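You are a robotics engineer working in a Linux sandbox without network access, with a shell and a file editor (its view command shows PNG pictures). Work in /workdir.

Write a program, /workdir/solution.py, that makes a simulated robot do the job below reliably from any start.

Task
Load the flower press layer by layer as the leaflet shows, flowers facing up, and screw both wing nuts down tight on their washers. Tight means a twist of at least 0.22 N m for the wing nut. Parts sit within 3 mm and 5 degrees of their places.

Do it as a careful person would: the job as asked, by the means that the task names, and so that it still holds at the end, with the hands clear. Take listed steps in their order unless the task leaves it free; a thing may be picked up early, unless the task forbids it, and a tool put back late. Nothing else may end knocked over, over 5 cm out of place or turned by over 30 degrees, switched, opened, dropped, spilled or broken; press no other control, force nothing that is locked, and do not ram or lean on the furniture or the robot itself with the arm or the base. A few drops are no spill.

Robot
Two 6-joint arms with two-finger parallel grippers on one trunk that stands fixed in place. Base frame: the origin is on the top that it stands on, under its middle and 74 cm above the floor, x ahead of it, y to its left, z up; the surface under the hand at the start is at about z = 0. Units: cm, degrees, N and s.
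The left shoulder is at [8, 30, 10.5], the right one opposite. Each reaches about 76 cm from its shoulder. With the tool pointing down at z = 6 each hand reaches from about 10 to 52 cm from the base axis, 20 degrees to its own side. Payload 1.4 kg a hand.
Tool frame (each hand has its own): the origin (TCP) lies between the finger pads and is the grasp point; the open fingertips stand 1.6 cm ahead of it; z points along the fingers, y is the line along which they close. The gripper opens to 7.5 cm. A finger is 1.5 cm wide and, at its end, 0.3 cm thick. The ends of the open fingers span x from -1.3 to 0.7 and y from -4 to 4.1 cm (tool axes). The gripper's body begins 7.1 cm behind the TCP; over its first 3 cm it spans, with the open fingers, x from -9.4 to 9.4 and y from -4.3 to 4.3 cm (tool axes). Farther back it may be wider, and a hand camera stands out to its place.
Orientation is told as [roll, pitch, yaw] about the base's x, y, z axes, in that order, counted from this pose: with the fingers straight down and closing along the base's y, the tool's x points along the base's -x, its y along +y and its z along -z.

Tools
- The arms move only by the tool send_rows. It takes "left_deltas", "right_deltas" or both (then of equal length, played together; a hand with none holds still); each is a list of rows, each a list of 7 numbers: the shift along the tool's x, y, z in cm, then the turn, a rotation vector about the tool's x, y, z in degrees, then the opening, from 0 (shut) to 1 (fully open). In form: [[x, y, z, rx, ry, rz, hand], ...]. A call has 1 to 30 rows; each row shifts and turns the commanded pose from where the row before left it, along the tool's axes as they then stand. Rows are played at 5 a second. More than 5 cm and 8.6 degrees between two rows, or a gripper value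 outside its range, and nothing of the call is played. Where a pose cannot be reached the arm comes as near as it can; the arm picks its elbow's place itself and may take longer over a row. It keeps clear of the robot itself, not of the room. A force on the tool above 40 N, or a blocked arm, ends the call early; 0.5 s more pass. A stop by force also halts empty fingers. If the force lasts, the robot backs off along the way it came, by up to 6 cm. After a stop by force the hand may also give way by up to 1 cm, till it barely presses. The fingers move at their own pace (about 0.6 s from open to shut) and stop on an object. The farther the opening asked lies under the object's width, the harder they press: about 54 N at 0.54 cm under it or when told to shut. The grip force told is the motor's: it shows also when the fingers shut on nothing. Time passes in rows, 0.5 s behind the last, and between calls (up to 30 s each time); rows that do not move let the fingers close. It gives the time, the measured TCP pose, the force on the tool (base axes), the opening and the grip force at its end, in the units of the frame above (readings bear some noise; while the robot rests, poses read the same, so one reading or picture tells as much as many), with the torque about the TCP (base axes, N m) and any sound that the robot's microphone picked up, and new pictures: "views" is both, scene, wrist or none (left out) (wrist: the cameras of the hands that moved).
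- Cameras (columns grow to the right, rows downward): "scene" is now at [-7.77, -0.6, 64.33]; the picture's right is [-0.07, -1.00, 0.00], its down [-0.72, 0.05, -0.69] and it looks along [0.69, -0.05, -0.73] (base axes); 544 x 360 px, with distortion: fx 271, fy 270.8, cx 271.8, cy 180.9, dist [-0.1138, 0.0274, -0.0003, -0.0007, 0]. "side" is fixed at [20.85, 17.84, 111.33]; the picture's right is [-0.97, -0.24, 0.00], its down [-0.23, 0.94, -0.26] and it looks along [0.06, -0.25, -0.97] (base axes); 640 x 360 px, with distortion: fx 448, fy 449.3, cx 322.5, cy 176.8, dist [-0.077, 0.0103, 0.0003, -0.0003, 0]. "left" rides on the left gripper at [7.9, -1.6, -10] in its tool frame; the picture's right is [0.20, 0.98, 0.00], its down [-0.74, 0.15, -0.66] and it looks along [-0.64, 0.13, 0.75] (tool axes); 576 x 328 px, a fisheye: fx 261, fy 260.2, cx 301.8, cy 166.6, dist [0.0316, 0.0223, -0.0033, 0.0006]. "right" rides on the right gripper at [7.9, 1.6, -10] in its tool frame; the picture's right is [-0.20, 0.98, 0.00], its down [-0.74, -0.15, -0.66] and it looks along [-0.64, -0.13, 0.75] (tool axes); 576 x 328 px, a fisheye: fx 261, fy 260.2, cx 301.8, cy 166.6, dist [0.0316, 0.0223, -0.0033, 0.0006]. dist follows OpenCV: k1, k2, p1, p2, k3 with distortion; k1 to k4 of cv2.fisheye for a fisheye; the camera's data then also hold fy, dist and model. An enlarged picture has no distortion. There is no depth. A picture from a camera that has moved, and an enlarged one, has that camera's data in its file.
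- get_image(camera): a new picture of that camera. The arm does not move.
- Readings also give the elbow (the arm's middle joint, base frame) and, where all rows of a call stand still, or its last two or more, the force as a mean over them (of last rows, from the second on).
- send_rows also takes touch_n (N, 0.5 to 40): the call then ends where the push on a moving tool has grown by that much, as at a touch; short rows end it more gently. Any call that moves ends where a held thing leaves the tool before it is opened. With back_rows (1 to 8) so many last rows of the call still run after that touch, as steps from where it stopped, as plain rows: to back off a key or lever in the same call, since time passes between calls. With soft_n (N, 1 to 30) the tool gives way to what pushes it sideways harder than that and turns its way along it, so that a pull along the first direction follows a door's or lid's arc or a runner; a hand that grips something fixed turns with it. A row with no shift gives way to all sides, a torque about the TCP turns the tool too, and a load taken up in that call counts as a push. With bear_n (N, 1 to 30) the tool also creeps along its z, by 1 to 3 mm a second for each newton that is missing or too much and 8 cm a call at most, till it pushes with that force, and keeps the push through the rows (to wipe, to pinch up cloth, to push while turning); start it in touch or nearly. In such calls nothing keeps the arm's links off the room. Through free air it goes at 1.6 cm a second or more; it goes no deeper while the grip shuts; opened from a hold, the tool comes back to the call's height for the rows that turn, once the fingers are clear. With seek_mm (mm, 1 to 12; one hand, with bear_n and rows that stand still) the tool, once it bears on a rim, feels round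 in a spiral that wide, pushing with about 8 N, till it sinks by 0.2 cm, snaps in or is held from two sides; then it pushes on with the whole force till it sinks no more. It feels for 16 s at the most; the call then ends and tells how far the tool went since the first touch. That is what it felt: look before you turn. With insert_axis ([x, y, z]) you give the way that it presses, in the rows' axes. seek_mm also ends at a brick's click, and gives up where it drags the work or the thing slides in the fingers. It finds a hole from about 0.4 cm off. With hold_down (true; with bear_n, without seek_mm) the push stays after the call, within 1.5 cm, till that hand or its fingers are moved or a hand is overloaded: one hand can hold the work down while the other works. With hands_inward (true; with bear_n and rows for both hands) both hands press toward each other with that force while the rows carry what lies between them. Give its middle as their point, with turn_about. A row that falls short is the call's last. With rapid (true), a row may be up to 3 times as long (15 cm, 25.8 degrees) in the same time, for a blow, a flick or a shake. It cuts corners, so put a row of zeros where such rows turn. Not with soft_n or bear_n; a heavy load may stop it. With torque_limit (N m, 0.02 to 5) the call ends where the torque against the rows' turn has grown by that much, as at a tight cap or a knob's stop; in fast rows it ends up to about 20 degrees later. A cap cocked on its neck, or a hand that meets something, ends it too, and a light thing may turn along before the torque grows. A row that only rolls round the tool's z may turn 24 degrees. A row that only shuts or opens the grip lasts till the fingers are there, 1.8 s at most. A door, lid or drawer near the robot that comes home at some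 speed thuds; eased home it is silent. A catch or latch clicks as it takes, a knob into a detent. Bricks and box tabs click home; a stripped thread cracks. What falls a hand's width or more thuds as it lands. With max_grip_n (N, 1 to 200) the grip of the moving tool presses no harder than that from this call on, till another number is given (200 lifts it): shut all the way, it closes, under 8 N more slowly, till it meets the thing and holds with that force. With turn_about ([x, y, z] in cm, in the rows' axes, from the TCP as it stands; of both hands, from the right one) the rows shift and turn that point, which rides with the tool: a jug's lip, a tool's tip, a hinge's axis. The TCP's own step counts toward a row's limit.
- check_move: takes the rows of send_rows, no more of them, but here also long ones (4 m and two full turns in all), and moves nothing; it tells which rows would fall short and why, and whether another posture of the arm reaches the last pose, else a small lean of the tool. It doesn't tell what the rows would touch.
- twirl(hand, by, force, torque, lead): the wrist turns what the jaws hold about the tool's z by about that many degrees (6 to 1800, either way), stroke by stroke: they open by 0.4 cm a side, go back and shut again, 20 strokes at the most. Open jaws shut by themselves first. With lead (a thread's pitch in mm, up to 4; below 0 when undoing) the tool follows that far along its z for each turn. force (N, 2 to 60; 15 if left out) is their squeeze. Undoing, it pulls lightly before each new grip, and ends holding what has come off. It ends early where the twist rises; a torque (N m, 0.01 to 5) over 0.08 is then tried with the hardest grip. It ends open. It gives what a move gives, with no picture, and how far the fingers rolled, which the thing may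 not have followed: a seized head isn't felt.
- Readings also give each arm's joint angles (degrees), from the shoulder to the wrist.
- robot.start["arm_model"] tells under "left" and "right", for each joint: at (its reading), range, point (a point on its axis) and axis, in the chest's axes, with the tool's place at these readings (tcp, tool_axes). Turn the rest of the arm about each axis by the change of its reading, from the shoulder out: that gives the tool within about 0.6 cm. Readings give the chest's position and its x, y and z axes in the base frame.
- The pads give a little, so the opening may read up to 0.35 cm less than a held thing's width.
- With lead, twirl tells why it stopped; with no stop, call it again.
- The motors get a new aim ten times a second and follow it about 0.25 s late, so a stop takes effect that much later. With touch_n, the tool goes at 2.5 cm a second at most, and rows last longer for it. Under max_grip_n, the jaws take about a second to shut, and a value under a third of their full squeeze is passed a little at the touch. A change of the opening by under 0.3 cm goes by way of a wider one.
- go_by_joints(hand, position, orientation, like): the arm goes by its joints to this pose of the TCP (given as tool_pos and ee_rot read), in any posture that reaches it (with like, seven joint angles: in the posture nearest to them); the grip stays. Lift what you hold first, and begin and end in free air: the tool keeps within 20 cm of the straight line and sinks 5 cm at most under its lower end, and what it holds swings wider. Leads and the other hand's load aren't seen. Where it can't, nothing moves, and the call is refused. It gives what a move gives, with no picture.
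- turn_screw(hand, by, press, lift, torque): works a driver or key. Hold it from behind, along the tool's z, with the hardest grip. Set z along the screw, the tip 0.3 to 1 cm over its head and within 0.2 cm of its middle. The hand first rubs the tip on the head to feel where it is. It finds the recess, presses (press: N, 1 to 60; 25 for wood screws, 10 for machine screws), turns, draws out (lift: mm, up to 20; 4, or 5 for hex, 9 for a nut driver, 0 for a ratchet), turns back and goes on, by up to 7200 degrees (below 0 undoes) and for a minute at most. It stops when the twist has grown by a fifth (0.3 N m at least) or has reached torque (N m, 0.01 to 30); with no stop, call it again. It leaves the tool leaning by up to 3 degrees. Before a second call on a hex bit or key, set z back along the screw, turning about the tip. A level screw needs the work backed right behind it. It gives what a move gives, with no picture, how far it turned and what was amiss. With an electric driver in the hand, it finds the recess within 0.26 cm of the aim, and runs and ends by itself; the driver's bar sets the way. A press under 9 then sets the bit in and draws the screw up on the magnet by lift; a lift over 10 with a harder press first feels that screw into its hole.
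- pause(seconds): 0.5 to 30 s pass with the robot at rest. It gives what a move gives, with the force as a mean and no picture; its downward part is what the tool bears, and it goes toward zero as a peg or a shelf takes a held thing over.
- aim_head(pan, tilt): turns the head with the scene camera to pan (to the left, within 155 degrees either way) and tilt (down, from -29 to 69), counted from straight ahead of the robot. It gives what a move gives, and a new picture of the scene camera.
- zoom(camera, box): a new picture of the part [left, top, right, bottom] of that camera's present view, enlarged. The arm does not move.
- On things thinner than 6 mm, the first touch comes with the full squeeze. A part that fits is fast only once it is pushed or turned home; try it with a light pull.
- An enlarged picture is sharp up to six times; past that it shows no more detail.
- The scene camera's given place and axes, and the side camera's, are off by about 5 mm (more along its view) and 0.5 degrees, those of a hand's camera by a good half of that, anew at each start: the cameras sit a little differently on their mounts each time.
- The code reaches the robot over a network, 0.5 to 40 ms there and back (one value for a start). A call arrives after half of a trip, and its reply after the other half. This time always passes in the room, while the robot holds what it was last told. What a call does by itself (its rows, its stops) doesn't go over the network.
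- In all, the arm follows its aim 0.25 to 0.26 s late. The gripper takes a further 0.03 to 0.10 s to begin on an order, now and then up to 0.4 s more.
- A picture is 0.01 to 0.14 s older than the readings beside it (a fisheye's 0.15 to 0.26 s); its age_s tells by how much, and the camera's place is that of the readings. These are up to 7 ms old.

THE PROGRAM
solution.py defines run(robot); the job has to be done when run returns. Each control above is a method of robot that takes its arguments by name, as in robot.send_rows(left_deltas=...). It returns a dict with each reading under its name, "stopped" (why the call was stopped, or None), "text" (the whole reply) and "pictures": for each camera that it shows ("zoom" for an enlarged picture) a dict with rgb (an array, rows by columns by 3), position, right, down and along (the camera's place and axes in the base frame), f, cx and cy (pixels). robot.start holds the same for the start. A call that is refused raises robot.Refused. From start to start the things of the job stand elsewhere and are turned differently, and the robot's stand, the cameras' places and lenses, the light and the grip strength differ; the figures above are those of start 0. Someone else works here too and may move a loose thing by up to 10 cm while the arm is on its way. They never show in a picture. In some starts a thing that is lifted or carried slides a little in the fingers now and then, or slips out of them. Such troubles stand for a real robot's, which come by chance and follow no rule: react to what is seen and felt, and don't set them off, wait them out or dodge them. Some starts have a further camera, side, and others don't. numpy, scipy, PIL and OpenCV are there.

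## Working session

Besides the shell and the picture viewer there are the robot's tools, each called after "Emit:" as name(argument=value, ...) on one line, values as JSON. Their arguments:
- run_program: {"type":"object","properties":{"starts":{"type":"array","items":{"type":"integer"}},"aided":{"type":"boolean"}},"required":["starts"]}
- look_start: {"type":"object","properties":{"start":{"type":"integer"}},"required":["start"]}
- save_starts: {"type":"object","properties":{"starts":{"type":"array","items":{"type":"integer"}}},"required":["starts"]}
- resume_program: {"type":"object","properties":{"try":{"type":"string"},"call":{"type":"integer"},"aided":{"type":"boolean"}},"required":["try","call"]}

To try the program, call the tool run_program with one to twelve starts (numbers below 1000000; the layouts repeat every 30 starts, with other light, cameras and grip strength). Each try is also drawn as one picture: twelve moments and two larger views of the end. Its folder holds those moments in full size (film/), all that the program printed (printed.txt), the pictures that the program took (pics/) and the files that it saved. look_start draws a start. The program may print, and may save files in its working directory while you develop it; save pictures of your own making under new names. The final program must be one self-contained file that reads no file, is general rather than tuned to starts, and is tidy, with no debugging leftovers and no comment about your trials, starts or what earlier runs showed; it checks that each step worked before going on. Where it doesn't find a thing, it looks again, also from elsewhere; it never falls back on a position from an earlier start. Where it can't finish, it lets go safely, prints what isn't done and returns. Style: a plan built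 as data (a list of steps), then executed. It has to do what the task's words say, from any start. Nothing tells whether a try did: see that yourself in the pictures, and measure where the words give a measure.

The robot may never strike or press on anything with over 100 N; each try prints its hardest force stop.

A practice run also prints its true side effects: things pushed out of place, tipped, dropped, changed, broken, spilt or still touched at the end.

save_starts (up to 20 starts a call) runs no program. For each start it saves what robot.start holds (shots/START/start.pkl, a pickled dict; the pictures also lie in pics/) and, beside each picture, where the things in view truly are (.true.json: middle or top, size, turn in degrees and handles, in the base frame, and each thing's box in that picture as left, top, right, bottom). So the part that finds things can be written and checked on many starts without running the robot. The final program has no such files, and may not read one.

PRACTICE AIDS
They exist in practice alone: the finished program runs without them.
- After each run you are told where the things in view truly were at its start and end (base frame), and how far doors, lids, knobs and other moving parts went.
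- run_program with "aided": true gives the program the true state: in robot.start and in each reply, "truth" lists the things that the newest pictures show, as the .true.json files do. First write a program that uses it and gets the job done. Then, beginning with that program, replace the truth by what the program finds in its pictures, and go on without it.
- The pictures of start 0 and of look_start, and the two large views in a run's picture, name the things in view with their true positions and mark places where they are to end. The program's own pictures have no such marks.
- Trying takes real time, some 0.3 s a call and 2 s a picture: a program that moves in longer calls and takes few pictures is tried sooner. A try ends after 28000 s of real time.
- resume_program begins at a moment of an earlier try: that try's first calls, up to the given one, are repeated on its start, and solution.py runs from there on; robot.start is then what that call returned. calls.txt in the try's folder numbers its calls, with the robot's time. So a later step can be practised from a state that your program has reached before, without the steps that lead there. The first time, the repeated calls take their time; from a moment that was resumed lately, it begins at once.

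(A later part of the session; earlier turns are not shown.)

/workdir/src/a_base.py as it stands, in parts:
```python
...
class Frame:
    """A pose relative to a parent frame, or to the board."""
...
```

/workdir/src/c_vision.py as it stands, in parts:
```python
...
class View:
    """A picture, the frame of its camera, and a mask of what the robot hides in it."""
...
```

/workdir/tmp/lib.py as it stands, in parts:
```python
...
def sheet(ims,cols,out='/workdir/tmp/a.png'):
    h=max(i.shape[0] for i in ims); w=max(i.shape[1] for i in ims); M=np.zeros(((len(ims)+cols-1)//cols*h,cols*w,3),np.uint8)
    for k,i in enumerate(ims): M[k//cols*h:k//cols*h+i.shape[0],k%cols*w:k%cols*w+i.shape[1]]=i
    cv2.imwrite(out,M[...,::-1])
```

```bash
cd /workdir && cat dev/e5.py tmp/lib.py tmp/m1.py tmp/mont.py
```

```text
import pickle,time
np.set_printoptions(precision=2,suppress=True,linewidth=200)
def kit():
    th=[Thing('board',board_shape(),pose()),Thing('press',press_shape(),pose())]
    for x,y,t in [(-15,25.5,.4),(-6.8,25.5,.4),(1.4,25.5,.4),(9.6,25.5,.4),(-15,-25.5,.4),(-6.8,-25.5,1.2),(1.4,-25.5,.4)]: th.append(Thing('s',strip_shape(t),pose([x,y,2.6+t/2])))
    for y in(-3,3): th.append(Thing('w',Shape(rims=[(0,0,0,1.1),(0,0,0,.34)]),pose([-11,y,2.99])))
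    return th
def run(robot):
    T=robot.start['truth']; c=np.array([t for t in T if t['name']=='press base'][0]['centre']); c[2]=0
    base=Frame(pose(-c)); th=kit(); log=[]
    nuts=sorted([t for t in T if t['name']=='wing nut'],key=lambda t:t['centre'][1])
    def tool(p,yaw,lean=0): return pose(p,turn(Z*yaw)@turn(Y*-lean)@DOWN)
    for side,nut in zip(('right','left'),nuts):
        a=Arm(robot,side,base); s=a.sign; print(side,'mount',a.find_mount(),a.camera.local[:3,3]); a.regain_step()
        def look(tag,wide=False):
            p=robot.get_image(camera=side)['pictures'][side]; v=a.view(p); g=a.tool.local
            if wide:
                cam=Frame(a.camera.world); v.frame=cam
                for i in range(2):
                    search([v],th,cam,grid(0,0,0,(6,1.2),(6,1.2),(7.2,1.2)),th,3); search([v],th,cam,grid((1.5,.5),(1.5,.5),(1,.5),0,0,0),th,2.5)
                a.tool.local=cam.local@inverse(a.camera.local); v.frame=a.camera
            q=fit([v],th,{a.tool:[1]*3+[3]*3},th,(12,9,7,5,3,2,2)); good=sum(x*y for x,y in q.values())/sum(y for x,y in q.values())
            print(tag,'seen-pred',step_to(a.tool.local,g),round(good,2)); seen=a.tool.local
            if good>.55: a.fix(seen,True)
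            else: a.tool.local=g
            log.append((tag,side,p,a.camera.world,a.tool.local,a.gap,nut))
        def go(t,tag):
            a.move(t); e0=step_to(t,a.tool.local); t0=a.reply['clock']; a.settle(t); print('  move',e0,'settled',step_to(t,a.tool.local),round(a.reply['clock']-t0,1),'lag',a.lag.ravel())
            look(tag,len(a.calibration.angles)==0)
        a.move(tool([-2,s*24,12],-s*90,15)); go(tool([0,s*8,12.5],-s*90,22),'a'); go(tool([-3,s*22,8],-s*90,20),'b'); go(tool([-10,s*12,9],-s*60,0),'c')
        n=np.array(nut['centre'])-c
        for yaw,lean,h in((-s*100,0,4),(-s*40,0,4),(s*10,0,4),(-s*90,25,4.5),(-s*90,-20,5)):
            t=tool(n+[0,0,h+.5],yaw,lean)
            if a.room_at(t)<0: print('skip',yaw,lean,a.room_at(t)); continue
            go(t,'nut'); u=View(robot.start['pictures'][side],a.camera).pixels(n); u=np.clip(u,55,[520,270])
            log.append(('zoom',side,robot.zoom(camera=side,box=[int(u[0]-55),int(u[1]-55),int(u[0]+55),int(u[1]+55)])['pictures']['zoom'],a.camera.world,a.tool.local,a.gap,nut))
        a.move(shifted(a.tool.local,[0,0,4]),tool([-3,s*32,12],0))
    v=View(robot.start['pictures']['scene'],Frame(camera_pose(robot.start['pictures']['scene'])))
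    for nut in nuts:
        u=v.pixels(np.array(nut['centre'])); log.append(('szoom','scene',robot.zoom(camera='scene',box=[int(u[0]-45),int(u[1]-30),int(u[0]+45),int(u[1]+30)])['pictures']['zoom'],None,None,None,nut))
    pickle.dump((c,log),open('log.pkl','wb'))
import pickle,json,glob,time,sys
for f in sorted(glob.glob('/workdir/src/*.py')): exec(compile(open(f).read(),f,'exec'))
np.set_printoptions(precision=2,suppress=True,linewidth=200)
def rpy(r,p,y): return turn(Z*y)@turn(Y*p)@turn(X*r)@DOWN
def overlay(view,things,others=(),sc=2,gamma=1,mask=True):
    im=cv2.resize((255*(view.image/255)**gamma).astype(np.uint8),None,fx=sc,fy=sc,interpolation=cv2.INTER_CUBIC)
    if mask:
        cs,_=cv2.findContours(cv2.resize(view.mask,None,fx=sc,fy=sc,interpolation=cv2.INTER_NEAREST),cv2.RETR_LIST,cv2.CHAIN_APPROX_SIMPLE); cv2.drawContours(im,cs,-1,(0,255,255),1)
    for t in traces_of([view],things,others):
        t.snap(2); good=(np.abs(t.misses())<1)&(t.trust>0)
        for u,g in zip((t.at+.5)*sc-.5,good): cv2.circle(im,(int(u[0]*16),int(u[1]*16)),14,(0,200,0) if g else (255,0,0),-1,cv2.LINE_AA,4)
    return im
def sheet(ims,cols,out='/workdir/tmp/a.png'):
    h=max(i.shape[0] for i in ims); w=max(i.shape[1] for i in ims); M=np.zeros(((len(ims)+cols-1)//cols*h,cols*w,3),np.uint8)
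    for k,i in enumerate(ims): M[k//cols*h:k//cols*h+i.shape[0],k%cols*w:k%cols*w+i.shape[1]]=i
    cv2.imwrite(out,M[...,::-1])
exec(open('tmp/lib.py').read())
class Mock:
    class Refused(Exception): pass
    def __init__(s,k):
        s.start=pickle.load(open(f'shots/{k}/start.pkl','rb')); s.T={h:read_pose(s.start,h) for h in('left','right')}; s.K={h:Chain(s.start['arm_model'][h],np.array(s.start['chest position'])) for h in s.T}; s.q={h:s.K[h].home for h in s.T}; s.r=dict(s.start,stopped=None)
    def send_rows(s,**kw):
        for h in s.T:
            for row in kw.get(h+'_deltas',[]):
                s.T[h]=s.T[h]@pose(row[:3],turn(row[3:6])); s.q[h]=s.K[h].solve(s.T[h],s.q[h])
            A=s.T[h][:3,:3]@DOWN
            s.r.update({h+'_tool_pos':s.T[h][:3,3],h+'_ee_rot':np.degrees([np.arctan2(A[2,1],A[2,2]),-np.arcsin(A[2,0]),np.arctan2(A[1,0],A[0,0])]),h+'_joint angles':np.insert(s.q[h],2,0)})
        return dict(s.r)
def tool(p,yaw,lean=0): return pose(p,turn(Z*yaw)@turn(Y*-lean)@DOWN)
if __name__=='__main__':
  rb=Mock(7); c=np.array([37.5,-3,0]); a=Arm(rb,'left',Frame(pose(-c))); a.LAG=a.LAG*0; a.lag*=0; s=1; n=np.array([23.9,5.4,2.9])-c
  for yaw,lean,h in((-s*100,0,4),(-s*40,0,4),(s*10,0,4),(-s*90,25,4.5),(-s*90,-20,5)):
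    t=tool(n+[0,0,h+.5],yaw,lean); print(yaw,lean,a.room_at(t),a.angles_for(t),t[:3,2]); a.move(t); print(step_to(t,a.tool.local),a.angles)
  a=Arm(rb,'right',Frame(pose(-c))); a.LAG=a.LAG*0; a.lag*=0; s=-1; n=np.array([13.3,-16.6,.6])-c
  for yaw,lean,h in((-s*100,0,4),(-s*40,0,4),(s*10,0,4),(-s*90,25,4.5),(-s*90,-20,5)):
    t=tool(n+[0,0,h+.5],yaw,lean); print(yaw,lean,a.room_at(t),a.angles_for(t),t[:3,2]); a.move(t); print(step_to(t,a.tool.local),a.angles)
  print(rb.start['arm_model']['left']['axis'],rb.start['arm_model']['left']['range'])
import sys, cv2, numpy as np
# usage: mont.py out cols scale files...
out,cols,sc=sys.argv[1],int(sys.argv[2]),float(sys.argv[3])
ims=[cv2.imread(f) for f in sys.argv[4:]]
ims=[cv2.resize(i,None,fx=sc,fy=sc,interpolation=cv2.INTER_CUBIC if sc>1 else cv2.INTER_AREA) for i in ims]
h=max(i.shape[0] for i in ims); w=max(i.shape[1] for i in ims)
rows=(len(ims)+cols-1)//cols
M=np.zeros((rows*h,cols*w,3),np.uint8)
for k,(i,f) in enumerate(zip(ims,sys.argv[4:])):
    M[k//cols*h:k//cols*h+i.shape[0],k%cols*w:k%cols*w+i.shape[1]]=i
    cv2.putText(M,f.split('/')[-1][:-4],(k%cols*w+3,k//cols*h+13),0,.45,(0,0,255),1)
cv2.imwrite(out,M)
```

```bash
cd /workdir && cat src/*.py dev/e5.py > solution.py && ls runs/008_start7/pics | head -80
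```

```text
000_left.json
000_left.png
000_right.json
000_right.png
000_scene.json
000_scene.png
000_side.json
000_side.png
007_right.json
007_right.png
010_right.json
010_right.png
012_right.json
012_right.png
016_right.json
016_right.png
017_zoom.json
017_zoom.png
019_right.json
019_right.png
020_zoom.json
020_zoom.png
023_right.json
023_right.png
024_zoom.json
024_zoom.png
032_right.json
032_right.png
033_zoom.json
033_zoom.png
042_right.json
042_right.png
043_zoom.json
043_zoom.png
050_left.json
050_left.png
053_left.json
053_left.png
056_left.json
056_left.png
060_left.json
060_left.png
061_zoom.json
061_zoom.png
063_left.json
063_left.png
064_zoom.json
064_zoom.png
068_left.json
068_left.png
069_zoom.json
069_zoom.png
```

Emit:
run_program(starts=[1,7,19], aided=true)

```text
start 1: the program ran to its end; ended at 92 s after 72 calls; force stops 0; side effects: none; picture: runs/009_start1/film.png
truly, at the start (base frame, cm): press card middle [30.7, 22.5, 2.8], turned -90.0 degrees; yellow flower sheet middle [38.9, -28.5, 2.8], turned -90.0 degrees; white blotter middle [38.9, 22.5, 2.8], turned -90.0 degrees; press card middle [22.5, -28.5, 2.8], turned -90.0 degrees; blue flower sheet middle [22.5, 22.5, 2.8], turned -90.0 degrees; white blotter middle [47.1, 22.5, 2.8], turned -90.0 degrees; press plate middle [30.7, -28.5, 3.2], turned -90.0 degrees; press washer middle [26.5, 0.0, 2.9], turned -90.0 degrees; press washer middle [26.5, -6.0, 2.9], turned -90.0 degrees; wing nut middle [22.8, 5.5, 2.9], turned 138.0 degrees; wing nut middle [15.5, -16.1, 0.7], turned -9.0 degrees; flower press leaflet middle [63.0, 27.0, 13.3], turned -90.0 degrees; yellow painting shirt middle [62.1, -18.9, 3.8], its own corners (two of the hem, then the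 upper outer ends) [[64.4, -15.9, 0.5], [63.4, -21.7, 0.5], [65.3, -28.4, 0.5], [57.8, -13.9, 0.5]], the middle of its top edge [61.7, -22.4, 6.4], 18% lying open; washing basket middle [62.7, -20.0, 3.0], turned -90.0 degrees; press base middle [37.5, -3.0, 5.1], turned -90.0 degrees; drawing board middle [34.5, -3.0, 1.5], turned -90.0 degrees
truly, at the end (base frame, cm): press card middle [30.7, 22.5, 2.8], turned -90.0 degrees; yellow flower sheet middle [38.9, -28.5, 2.8], turned -90.0 degrees; white blotter middle [38.9, 22.5, 2.8], turned -90.0 degrees; press card middle [22.5, -28.5, 2.8], turned -90.0 degrees; blue flower sheet middle [22.5, 22.5, 2.8], turned -90.0 degrees; white blotter middle [47.1, 22.5, 2.8], turned -90.0 degrees; press plate middle [30.7, -28.5, 3.2], turned -90.0 degrees; press washer middle [26.5, 0.0, 2.9], turned -90.0 degrees; press washer middle [26.5, -6.0, 2.9], turned -90.0 degrees; wing nut middle [22.8, 5.5, 2.9], turned 138.0 degrees; wing nut middle [15.5, -16.1, 0.7], turned -9.0 degrees; flower press leaflet middle [63.0, 27.0, 13.3], turned -90.0 degrees; yellow painting shirt middle [62.1, -18.9, 3.8], its own corners (two of the hem, then the upper outer ends) [[64.4, -15.9, 0.5], [63.4, -21.7, 0.5], [65.3, -28.4, 0.5], [57.8, -13.9, 0.5]], the middle of its top edge [61.7, -22.4, 6.4], 18% lying open; washing basket middle [62.7, -49.0, 3.0], turned -90.0 degrees; blue painting shirt middle [63.3, -50.1, 3.8], its own corners (two of the hem, then the upper outer ends) [[61.0, -53.1, 0.5], [62.0, -47.3, 0.5], [60.1, -40.6, 0.5], [67.6, -55.1, 0.5]], the middle of its top edge [63.7, -46.6, 6.4], 17% lying open; washing basket middle [62.7, -20.0, 3.0], turned -90.0 degrees
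4.81]
right hand out of reach, approached as far as the arm can: row 1 (row 1: the arm would meet the robot's body; short by 0.3 cm and 4.0 degrees)
right joints allow a turn about the tool's z of: [110.0, 0.0]
chest position: [-0.0, 0.01, 10.51]
chest axes: [[1.0, 0.0, 0.0], [0.0, 1.0, 0.0], [0.0, 0.0, 1.0]]
head pan, tilt: [-1.4, 57.7]
  move [ -0.18   0.02   0.1    9.91 -14.15  43.22] settled [ -0.16   0.04   0.12   9.9  -14.04  42.42] 3.0 lag [-0.77 -0.94 -0.74 -0.73 -0.73 -0.73  0.29  0.5   0.73  0.59  0.81  0.49]
nut seen-pred [-0.04  0.   -0.05  0.02  0.17  0.04] 0.83
  move [ 0.35 -0.14  0.26 -1.54 -0.26 -0.92] settled [-0.   -0.05  0.12  0.05  0.09 -0.19] 3.8 lag [-1.3  -0.8  -1.5  -0.73 -0.3  -0.31 -0.35  1.28  0.73  1.5   1.24  0.8 ]
nut seen-pred [ 0.01 -0.   -0.11  0.08 -0.55 -0.43] 0.83
left mount 0.9676417764064026 [  7.8   -1.97 -10.23]
  move [ 0.13 -0.11  0.09  0.04 -0.22  0.17] settled [ 0.03  0.02  0.08  0.13 -0.45 -0.04] 1.0 lag [-0.5  -1.18 -0.99 -0.62 -0.79 -0.99  0.6   0.95  0.92  0.49  0.91  0.74]
a seen-pred [ 0.07 -0.41  0.2   0.2  -2.98 -2.02] 0.89
  move [ 0.05 -0.02  0.04 -0.04  0.06  0.15] settled [ 0.05 -0.02  0.04 -0.04  0.06  0.15] 0.0 lag [-0.47 -0.94 -0.99 -0.46 -0.76 -0.74  0.6   0.95  0.61  0.49  0.91  0.74]
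b seen-pred [-0.04 -0.01  0.15 -0.89 -0.1   0.1 ] 0.82
  move [ 0.   -0.13  0.04 -0.06  0.01  0.4 ] settled [-0.02  0.01  0.01 -0.2   0.26  0.  ] 0.9 lag [-0.47 -0.94 -1.21 -0.46 -0.76 -0.74  0.46  1.    0.61  0.61  0.77  0.99]
c seen-pred [-0.09 -0.31 -0.08 -0.12  0.56  0.01] 0.8
  move [-0.1   0.05  0.13 -0.68 -0.12 -0.22] settled [-0.    0.04 -0.13  0.11  0.03  0.3 ] 1.0 lag [-0.47 -1.61 -1.21 -1.05 -0.65 -0.61  0.45  1.    1.35  0.61  0.55  0.99]
nut seen-pred [ 0.01 -0.13 -0.17  0.61 -0.22 -0.1 ] 0.85
  move [ 0.15  0.02  0.07  0.12 -0.11  0.12] settled [-0.08 -0.04 -0.06  0.04  0.15 -0.2 ] 2.0 lag [-0.38 -1.46 -1.27 -0.81 -0.48 -0.61  0.53  1.06  0.99  0.55  0.4   0.86]
nut seen-pred [ 0.05  0.   -0.08  0.1  -0.24 -0.02] 0.73
  move [-0.1  -0.02  0.02  0.1   0.13  0.12] settled [-0.1  -0.02  0.02  0.1   0.13  0.12] 0.0 lag [-0.21 -1.3  -1.27 -0.53 -0.46 -0.61  0.53  1.06  0.85  0.55  0.4   1.02]
nut seen-pred [-0.06  0.05 -0.01  0.15 -0.04 -0.38] 0.77
  move [ 0.03 -0.06 -0.1  -0.01  0.21 -0.27] settled [ 0.03 -0.06 -0.1  -0.01  0.21 -0.27] 0.0 lag [-0.21 -0.97 -1.27 -0.56 -0.75 -0.84  0.38  1.06  0.74  0.55  0.4   1.02]
nut seen-pred [-0.05 -0.14  0.13  0.39 -0.42  0.35] 0.8
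skip -90 -20 -2.4411278546712367

start 7: the program ran to its end; ended at 89 s after 72 calls; force stops 0; side effects: none; picture: runs/009_start7/film.png
truly, at the start (base frame, cm): press card middle [30.7, 22.5, 2.8], turned -90.0 degrees; yellow flower sheet middle [38.9, -28.5, 2.8], turned -90.0 degrees; white blotter middle [38.9, 22.5, 2.8], turned -90.0 degrees; press card middle [22.5, -28.5, 2.8], turned -90.0 degrees; blue flower sheet middle [22.5, 22.5, 2.8], turned -90.0 degrees; white blotter middle [47.1, 22.5, 2.8], turned -90.0 degrees; press plate middle [30.7, -28.5, 3.2], turned -90.0 degrees; press washer middle [26.5, 0.0, 2.9], turned -90.0 degrees; press washer middle [26.5, -6.0, 2.9], turned -90.0 degrees; wing nut middle [23.9, 5.4, 2.9], turned 73.0 degrees; wing nut middle [13.3, -16.6, 0.6], turned 113.0 degrees; flower press leaflet middle [63.0, 27.0, 13.3], turned -90.0 degrees; yellow painting shirt middle [62.1, -18.9, 3.8], its own corners (two of the hem, then the upper outer ends) [[64.4, -15.9, 0.5], [63.4, -21.7, 0.5], [65.3, -28.4, 0.5], [57.8, -13.9, 0.5]], the middle of its top edge [61.7, -22.4, 6.4], 18% lying open; washing basket middle [62.7, -20.0, 3.0], turned -90.0 degrees; press base middle [37.5, -3.0, 5.1], turned -90.0 degrees; drawing board middle [34.5, -3.0, 1.5], turned -90.0 degrees
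truly, at the end (base frame, cm): press card middle [30.7, 22.5, 2.8], turned -90.0 degrees; yellow flower sheet middle [38.9, -28.5, 2.8], turned -90.0 degrees; white blotter middle [38.9, 22.5, 2.8], turned -90.0 degrees; press card middle [22.5, -28.5, 2.8], turned -90.0 degrees; blue flower sheet middle [22.5, 22.5, 2.8], turned -90.0 degrees; white blotter middle [47.1, 22.5, 2.8], turned -90.0 degrees; press plate middle [30.7, -28.5, 3.2], turned -90.0 degrees; press washer middle [26.5, 0.0, 2.9], turned -90.0 degrees; press washer middle [26.5, -6.0, 2.9], turned -90.0 degrees; wing nut middle [23.9, 5.4, 2.9], turned 73.0 degrees; wing nut middle [13.3, -16.6, 0.6], turned 113.0 degrees; flower press leaflet middle [63.0, 27.0, 13.3], turned -90.0 degrees; yellow painting shirt middle [62.1, -18.9, 3.8], its own corners (two of the hem, then the upper outer ends) [[64.4, -15.9, 0.5], [63.4, -21.7, 0.5], [65.3, -28.4, 0.5], [57.8, -13.9, 0.5]], the middle of its top edge [61.7, -22.4, 6.4], 18% lying open; washing basket middle [62.7, -20.0, 3.0], turned -90.0 degrees; washing basket middle [62.7, -49.0, 3.0], turned -90.0 degrees; press base middle [37.5, -3.0, 5.1], turned -90.0 degrees
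 80.7, 4.4]
right_elbow: [0.0, -37.8, 34.09]
right hand out of reach, approached as far as the arm can: row 2 (row 2: the arm would meet the robot's body; short by 0.0 cm and 4.0 degrees)
right joints allow a turn about the tool's z of: [100.0, 0.0]
chest position: [0.0, 0.01, 10.49]
chest axes: [[1.0, 0.0, 0.0], [0.0, 1.0, 0.0], [0.0, 0.0, 1.0]]
head pan, tilt: [-6.0, 56.6]
  move [  0.08  -0.07   0.68 -33.63   3.59  43.97] settled [-0.3  -0.09 -0.34  0.43  0.76 -1.15] 5.4 lag [-0.68 -0.8  -0.33 -1.47 -1.55 -0.28  0.1   0.74  1.35 -0.02 -0.2   1.22]
nut seen-pred [ 0.04  0.1  -0.11  0.33 -0.27 -0.18] 0.84
left mount 0.995015619676173 [  7.95  -1.81 -10.03]
  move [ 0.    0.12  0.12 -0.03  0.34  0.5 ] settled [ 0.02 -0.01  0.12  0.04 -0.03 -0.11] 0.9 lag [-0.43 -1.44 -1.38 -0.68 -0.97 -1.09  0.34  1.08  1.09  0.97  0.6   0.77]
a seen-pred [ 0.05  1.13 -0.33  3.6   3.15  2.58] 0.86
  move [ 0.13 -0.08  0.09 -0.19 -0.5  -0.12] settled [-0.02 -0.03 -0.01  0.29  0.18  0.47] 1.0 lag [-0.39 -1.34 -1.38 -0.91 -0.71 -0.37  0.34  1.08  0.85  0.97  0.6   0.77]
b seen-pred [-0.09 -0.04 -0.56 -0.21  0.36  0.28] 0.84
  move [ 0.02 -0.03 -0.01  0.3  -0.38  0.15] settled [ 0.02 -0.03 -0.01  0.3  -0.38  0.15] 0.0 lag [-0.39 -1.34 -1.27 -0.91 -0.71 -0.37  0.53  1.02  0.85  0.81  1.02  1.07]
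c seen-pred [ 0.18  0.34 -0.12 -0.69 -0.32 -0.38] 0.86
  move [ 0.05 -0.05  0.37 -0.8   0.04 -0.34] settled [-0.05  0.06 -0.03  0.1  -0.17 -0.13] 1.9 lag [-0.41 -1.62 -1.03 -0.68 -0.75 -0.63  0.32  1.02  0.63  0.72  0.59  0.98]
nut seen-pred [ 0.16  0.52 -0.15  0.48 -0.17  0.56] 0.89
  move [ 0.14 -0.03 -0.11 -0.   -0.26  0.14] settled [ 0.11  0.01 -0.02  0.12 -0.37 -0.26] 0.9 lag [-0.43 -1.5  -1.03 -0.74 -0.55 -0.63  0.32  0.94  0.59  0.46  0.89  0.84]
nut seen-pred [ 0.02  0.19 -0.08  0.43 -0.27  0.49] 0.76
  move [-0.14  0.05 -0.02  0.06  0.25  0.39] settled [-0.05 -0.   -0.03 -0.04  0.16 -0.52] 0.9 lag [-0.4  -1.39 -1.03 -0.64 -0.78 -0.63  0.32  0.94  0.82  0.41  0.89  0.77]
nut seen-pred [ 0.05 -0.03 -0.08  0.12 -0.06  0.07] 0.79
  move [ 0.05 -0.21 -0.2  -0.1   0.05 -0.72] settled [-0.02 -0.04  0.1  -0.16  0.02  0.12] 2.7 lag [-0.49 -0.86 -1.24 -0.83 -0.92 -0.94  0.21  0.74  0.76  0.59  0.78  1.01]
nut seen-pred [-0.08  0.29 -0.17  0.38  0.57 -0.14] 0.83
  move [-0.04  0.16 -0.17  0.97  0.32 -0.54] settled [-0.01 -0.01 -0.03 -0.03 -0.17  0.09] 1.8 lag [-0.49 -0.86 -1.17 -0.88 -0.74 -0.69  0.48  1.13  0.8   0.86  0.95  0.66]
nut seen-pred [ 0.2   0.12 -0.01 -0.16 -0.71  0.14] 0.85

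start 19: the program ran to its end; ended at 94 s after 76 calls; force stops 0; side effects: none; picture: runs/009_start19/film.png
truly, at the start (base frame, cm): press card middle [30.7, 12.5, 2.8], turned -90.0 degrees; yellow flower sheet middle [38.9, -38.5, 2.8], turned -90.0 degrees; white blotter middle [38.9, 12.5, 2.8], turned -90.0 degrees; press card middle [22.5, -38.5, 2.8], turned -90.0 degrees; blue flower sheet middle [22.5, 12.5, 2.8], turned -90.0 degrees; white blotter middle [47.1, 12.5, 2.8], turned -90.0 degrees; press plate middle [30.7, -38.5, 3.2], turned -90.0 degrees; press washer middle [26.5, -10.0, 2.9], turned -90.0 degrees; press washer middle [26.5, -16.0, 2.9], turned -90.0 degrees; wing nut middle [21.3, -2.6, 2.9], turned 73.0 degrees; wing nut middle [17.3, -17.6, 1.2], turned -115.0 degrees; press base middle [37.5, -13.0, 5.1], turned -90.0 degrees; drawing board middle [34.5, -13.0, 1.5], turned -90.0 degrees; yellow painting shirt middle [62.1, -28.9, 3.8], its own corners (two of the hem, then the upper outer ends) [[64.4, -25.9, 0.5], [63.4, -31.7, 0.5], [65.3, -38.4, 0.5], [57.8, -23.9, 0.5]], the middle of its top edge [61.7, -32.4, 6.4], 18% lying open; washing basket middle [62.7, -30.0, 3.0], turned -90.0 degrees; flower press leaflet middle [63.0, 17.0, 13.3], turned -90.0 degrees
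truly, at the end (base frame, cm): press card middle [30.7, 12.5, 2.8], turned -90.0 degrees; yellow flower sheet middle [38.9, -38.5, 2.8], turned -90.0 degrees; white blotter middle [38.9, 12.5, 2.8], turned -90.0 degrees; press card middle [22.5, -38.5, 2.8], turned -90.0 degrees; blue flower sheet middle [22.5, 12.5, 2.8], turned -90.0 degrees; white blotter middle [47.1, 12.5, 2.8], turned -90.0 degrees; press plate middle [30.7, -38.5, 3.2], turned -90.0 degrees; press washer middle [26.5, -10.0, 2.9], turned -90.0 degrees; press washer middle [26.5, -16.0, 2.9], turned -90.0 degrees; wing nut middle [21.3, -2.6, 2.9], turned 73.0 degrees; wing nut middle [17.3, -17.6, 1.2], turned -115.0 degrees; flower press leaflet middle [63.0, 17.0, 13.3], turned -90.0 degrees; washing basket middle [62.7, -59.0, 3.0], turned -90.0 degrees; yellow painting shirt middle [62.1, -28.9, 3.8], its own corners (two of the hem, then the upper outer ends) [[64.4, -25.9, 0.5], [63.4, -31.7, 0.5], [65.3, -38.4, 0.5], [57.8, -23.9, 0.5]], the middle of its top edge [61.7, -32.4, 6.4], 18% lying open; blue painting shirt middle [63.3, -60.1, 3.8], its own corners (two of the hem, then the upper outer ends) [[61.0, -63.1, 0.5], [62.0, -57.3, 0.5], [60.1, -50.6, 0.5], [67.6, -65.1, 0.5]], the middle of its top edge [63.7, -56.6, 6.4], 17% lying open; press base middle [37.5, -13.0, 5.1], turned -90.0 degrees
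18, 34.81]
right hand out of reach, approached as far as the arm can: row 1 (row 1: the arm would meet the robot's body; short by 0.3 cm and 4.0 degrees)
right joints allow a turn about the tool's z of: [110.0, 0.0]
chest position: [0.01, -0.0, 10.49]
chest axes: [[1.0, 0.0, 0.0], [0.0, 1.0, 0.0], [0.0, 0.0, 1.0]]
head pan, tilt: [-5.8, 54.9]
  move [  0.12   0.04   0.16  10.5  -14.65  45.11] settled [  0.12   0.02   0.18  10.46 -14.55  44.61] 2.9 lag [-0.3  -0.9  -1.01 -0.8  -0.71 -0.65  0.15  0.6   0.84  0.68  0.65  0.25]
nut seen-pred [ 0.11 -0.1  -0.05 -0.07 -0.2  -0.22] 0.72
  move [ 0.24 -0.33  0.23 -1.6  -0.02 -0.82] settled [ 0.05 -0.03  0.03  0.27 -0.22  0.04] 3.6 lag [-1.3  -0.8  -1.32 -0.8  -0.54 -0.31 -0.35  1.34  0.84  1.48  1.14  1.11]
nut seen-pred [ 0.08  0.02 -0.06  0.14 -0.07 -0.36] 0.76
left mount 0.9873465388283361 [  7.86  -1.41 -10.02]
  move [-0.04 -0.05 -0.02 -0.04  0.35  0.13] settled [-0.04 -0.05 -0.02 -0.04  0.35  0.13] 0.0 lag [-0.5  -1.31 -1.12 -0.77 -1.   -0.9   0.48  1.26  0.49  0.97  0.6   0.73]
a seen-pred [-0.33 -0.64  0.08 -0.14 -2.76  0.5 ] 0.87
  move [-0.08  0.15 -0.09  0.24  0.15  0.06] settled [-0.04 -0.02  0.02  0.03  0.11  0.06] 1.8 lag [-0.48 -1.24 -1.12 -0.62 -0.89 -0.78  0.48  1.26  0.79  0.97  0.53  0.73]
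b seen-pred [ 0.28 -0.19  0.53 -0.68  0.    0.24] 0.85
  move [ 0.08 -0.07 -0.14  0.02 -0.26  0.52] settled [ 0.08 -0.05 -0.06 -0.14 -0.04 -0.08] 0.9 lag [-0.48 -1.24 -0.91 -0.76 -0.89 -0.78  0.43  1.33  0.7   0.52  0.72  1.05]
c seen-pred [-0.09 -0.32 -0.06 -0.12  0.61  0.25] 0.87
  move [-0.03  0.01  0.31 -0.46 -0.42 -0.12] settled [0.01 0.01 0.   0.06 0.08 0.18] 0.9 lag [-0.48 -1.74 -0.91 -0.8  -0.89 -0.68  0.51  1.33  0.87  0.52  0.89  1.05]
nut seen-pred [-0.14 -0.32 -0.23  0.47 -0.04 -0.06] 0.89
  move [ 0.07  0.14 -0.23  0.43  0.03  0.37] settled [ 0.   -0.03  0.08 -0.    0.11 -0.42] 0.9 lag [-0.55 -1.54 -0.91 -0.61 -0.62 -0.68  0.51  1.32  0.79  0.52  0.71  0.77]
nut seen-pred [ 0.    0.03 -0.01  0.17 -0.04 -0.03] 0.76
  move [-0.08 -0.06  0.17 -0.42 -0.02  0.14] settled [-0.05 -0.08 -0.04  0.09  0.05 -0.27] 0.9 lag [-0.5  -1.54 -0.91 -0.66 -0.76 -0.68  0.51  1.32  0.74  0.52  0.71  0.85]
nut seen-pred [-0.08 -0.03 -0.05  0.24 -0.2  -0.02] 0.77
  move [-0.04 -0.07 -0.23  0.13 -0.03 -0.58] settled [ 0.03  0.04  0.13 -0.06  0.02  0.42] 0.9 lag [-0.5  -1.21 -0.91 -0.77 -0.76 -0.73  0.5   1.02  0.78  0.52  0.71  0.85]
nut seen-pred [-0.05 -0.16  0.07  0.18 -0.58  0.1 ] 0.86
skip -90 -20 -17.97020438774794
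```

View /workdir/start0/pics/000_scene.png

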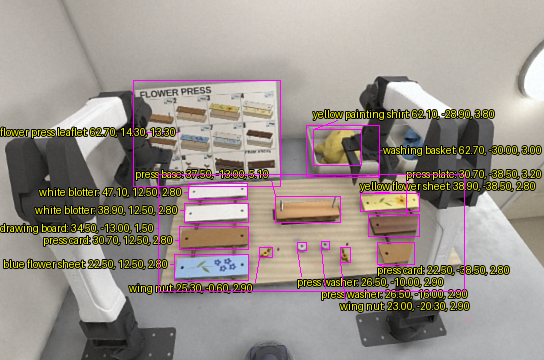

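```bash
cd /workdir && head -c 3500 runs/009_start7/printed.txt; cat > tmp/n1.py <<'E'
exec(open('tmp/lib.py').read())
ims=[]
for k in (1,7,19):
    c,log=pickle.load(open(f'runs/009_start{k}/log.pkl','rb'))
    z=[l for l in log if l[0]=='zoom' and l[1]=='right']
    print(k,z[0][6])
    ims+=[cv2.resize(l[2]['rgb'],(384,384),interpolation=cv2.INTER_AREA) for l in z][:5]
    ims+=[np.zeros((384,384,3),np.uint8)]*(5-len(z))
sheet(ims,5)
E
python tmp/n1.py
```

```text
right mount 0.984347152996784 [ 7.81  1.61 -9.85]
  move [ 0.21  0.14  0.22  0.43 -0.24 -0.13] settled [-0.03 -0.03 -0.01  0.03 -0.05  0.04] 0.9 lag [-0.47 -1.02 -1.08 -0.5  -1.07 -0.87  0.3   0.96  0.68  0.7   0.6   0.57]
a seen-pred [ 0.08 -0.11  0.03 -1.11 -0.96  0.98] 0.86
  move [-0.01  0.    0.05 -0.01 -0.33 -0.09] settled [-0.01  0.    0.05 -0.01 -0.33 -0.09] 0.0 lag [-0.43 -1.27 -1.08 -0.79 -1.01 -0.65  0.3   0.96  0.88  0.7   0.6   0.57]
b seen-pred [-0.02  0.15 -0.03  0.53 -0.08 -0.19] 0.83
  move [ 0.13  0.05  0.06 -0.27 -0.29 -0.36] settled [ 0.01  0.   -0.05  0.02  0.01  0.04] 0.9 lag [-0.43 -1.27 -1.26 -0.79 -1.01 -0.65  0.34  1.13  0.88  0.6   0.9   0.9 ]
c seen-pred [-0.02  0.1  -0.08  0.03  0.01  0.18] 0.89
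  move [-0.06 -0.05 -0.18 -0.31  0.26  0.15] settled [ 0.04  0.03  0.11  0.23 -0.12  0.15] 0.9 lag [-0.43 -0.81 -1.26 -0.79 -0.87 -0.76  0.36  0.76  0.9   0.6   0.77  0.8 ]
nut seen-pred [ 0.08 -0.15 -0.05 -0.71 -0.19  0.06] 0.84
  move [ 0.01  0.02  0.03 -0.1  -0.33 -0.26] settled [ 0.01  0.02  0.03 -0.1  -0.33 -0.26] 0.0 lag [-0.15 -0.81 -1.26 -0.79 -0.54 -0.76  0.36  0.76  0.86  0.57  0.77  1.21]
nut seen-pred [ 0.17  0.07 -0.14 -0.26 -0.4  -0.07] 0.85
  move [ 0.   -0.06 -0.01 -0.12  0.27  0.18] settled [ 0.   -0.06 -0.01 -0.12  0.27  0.18] 0.0 lag [-0.39 -0.8  -1.26 -0.79 -0.66 -0.76  0.36  0.76  0.78  0.69  0.77  0.79]
nut seen-pred [-0.05 -0.01  0.03  0.11  0.12  0.24] 0.7
ASTRAY [  4.05 -12.42   6.08  -2.93  -6.89 -40.08] clock: 29.5
left_tool_pos: [39.86, 29.24, 11.24]
left_ee_rot: [-1.0, 0.4, 0.5]
left_ft_force: [-0.4, 3, 0.0, 141.4, 55.3, 80.5, 7.4]
right_elbow: [-0.9, -38.49, 33.49]
right hand out of reach, approached as far as the arm can: row 10 (row 10: the arm would meet the robot's body; short by 0.0 cm and 3.0 degrees)
right joints allow a turn about the tool's z of: [90.0, 0.0]
chest position: [0.0, 0.01, 10.49]
chest axes: [[1.0, 0.0, 0.0], [0.0, 1.0, 0.0], [0.0, 0.0, 1.0]]
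head pan, tilt: [-6.0, 56.6]
ASTRAY [  4.12 -12.43   6.09  -2.94  -6.75 -39.42] clock: 30.3
left_tool_pos: [39.86, 29.24, 11.24]
left_ee_rot: [-1.0, 0.4, 0.5]
left_ft_force: [-0.4, 9.4, 0.0, 141.4, 55.2, 80.5, 6.7]
right_elbow: [-0.9, -38.49, 33.49]
right hand out of reach, approached as far as the arm can: row 1 (row 1: the arm would meet the robot's body; short by 0.3 cm and 4.0 degrees)
right joints allow a turn about the tool's z of: [90.0, 0.0]
chest position: [0.0, 0.01, 10.49]
chest axes: [[1.0, 0.0, 0.0], [0.0, 1.0, 0.0], [0.0, 0.0, 1.0]]
head pan, tilt: [-6.0, 56.6]
ASTRAY [  4.09 -12.42   6.06  -2.92  -6.76 -39.45] clock: 31.0
left_tool_pos: [39.86, 29.24, 11.24]
left_ee_rot: [-1.0, 0.4, 0.5]
left_ft_force: [0.3,  9.4, 0.0, 141.4, 55.2, 80.5, 6.7]
right_elbow: [-0.9, -38.49, 33.49]
right hand out of reach, approached as far as the arm can: row 1 (row 1: the arm would meet the robot's body; short by 0.3 cm and 4.0 degrees)
right joints allow a turn about the tool's z of: [90.0, 0.0]
chest position: [0.0, 0.01, 10.49]
chest axes: [[1.0, 0.0, 0.0], [0.0, 1.0, 0.0], [0.0, 0.0, 1.0]]
head pan, tilt: [-6.0, 56.6]
ASTRAY [  4.09 -12.38   6.04  -2.94  -6.76 -39.45] clock: 31.8
left_tool_pos: [39.86, 29.24, 11.24]
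left_ee_rot: [-1.0, 0.4, 0.5]
left_ft_force: [-0.5, 9.4, 0.0, 141.4, 55.2, 80.5, 6.7]
right_elbow: [-0.9, -38.49, 33.49]
right hand out of reach, approached as far as the arm can: row 1 (row 1: the arm would meet the robot's body; short by 0.3 cm and 4.0 degrees)
right joints allow a turn about the tool's z of: [90.01 {'name': 'wing nut', 'centre': [15.5, -16.1, 0.7], 'size': [4.0, 1.5, 2.2], 'yaw': -9.0, 'tilt': 90, 'foot_top_z': [-0.5, 2.0]}
7 {'name': 'wing nut', 'centre': [13.3, -16.6, 0.6], 'size': [4.0, 1.5, 2.2], 'yaw': 113.0, 'tilt': 116, 'foot_top_z': [-0.5, 1.8]}
19 {'name': 'wing nut', 'centre': [17.3, -17.6, 1.2], 'size': [4.0, 1.5, 2.2], 'yaw': -115.0, 'tilt': 61, 'foot_top_z': [-1.0, 3.4]}
```

View /workdir/tmp/a.png

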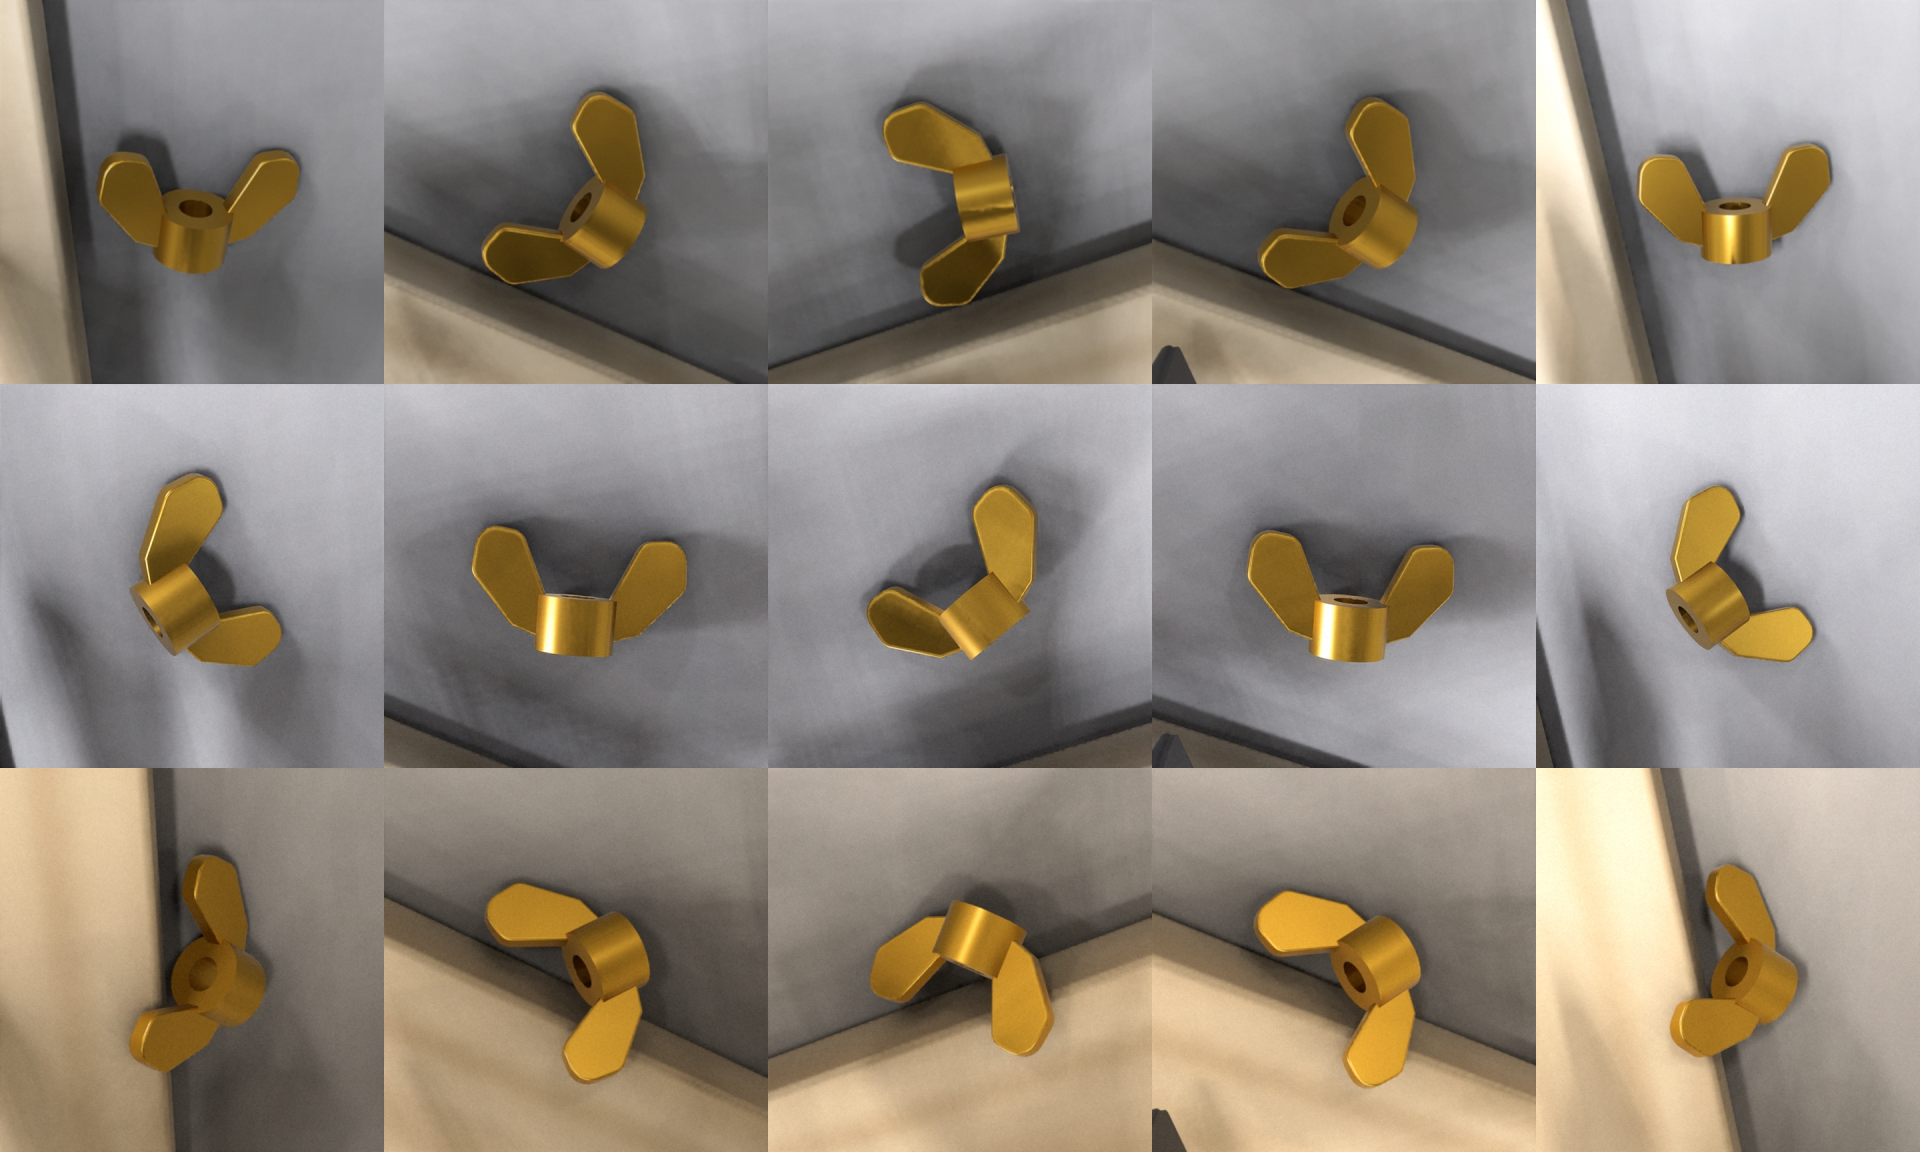

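```bash
cd /workdir && cat > tmp/n2.py <<'E'
exec(open('tmp/lib.py').read())
c,log=pickle.load(open(f'runs/009_start7/log.pkl','rb'))
z=[l for l in log if l[0]=='zoom' and l[1]=='right']
l=z[1]; v=View(l[2],Frame(l[3])); print(v.focal,v.centre,l[3],np.array(l[6]['centre'])-c)
im=cv2.resize(l[2]['rgb'][160:440,100:480],None,fx=4,fy=4,interpolation=cv2.INTER_CUBIC)
c,log=pickle.load(open(f'runs/009_start7/log.pkl','rb'))
z=[l for l in log if l[0]=='zoom' and l[1]=='left']
sheet([im],1)
sheet([l[2]['rgb'] for l in z],3,'/workdir/tmp/b.png')
E
python tmp/n2.py
```

```text
[1270.5 1270.5] [286.9 578.8] [[ -0.48   0.66   0.58 -31.06]
 [  0.88   0.36   0.31 -17.34]
 [ -0.     0.66  -0.76  14.78]
 [  0.     0.     0.     1.  ]] [-24.2 -13.6   0.6]
```

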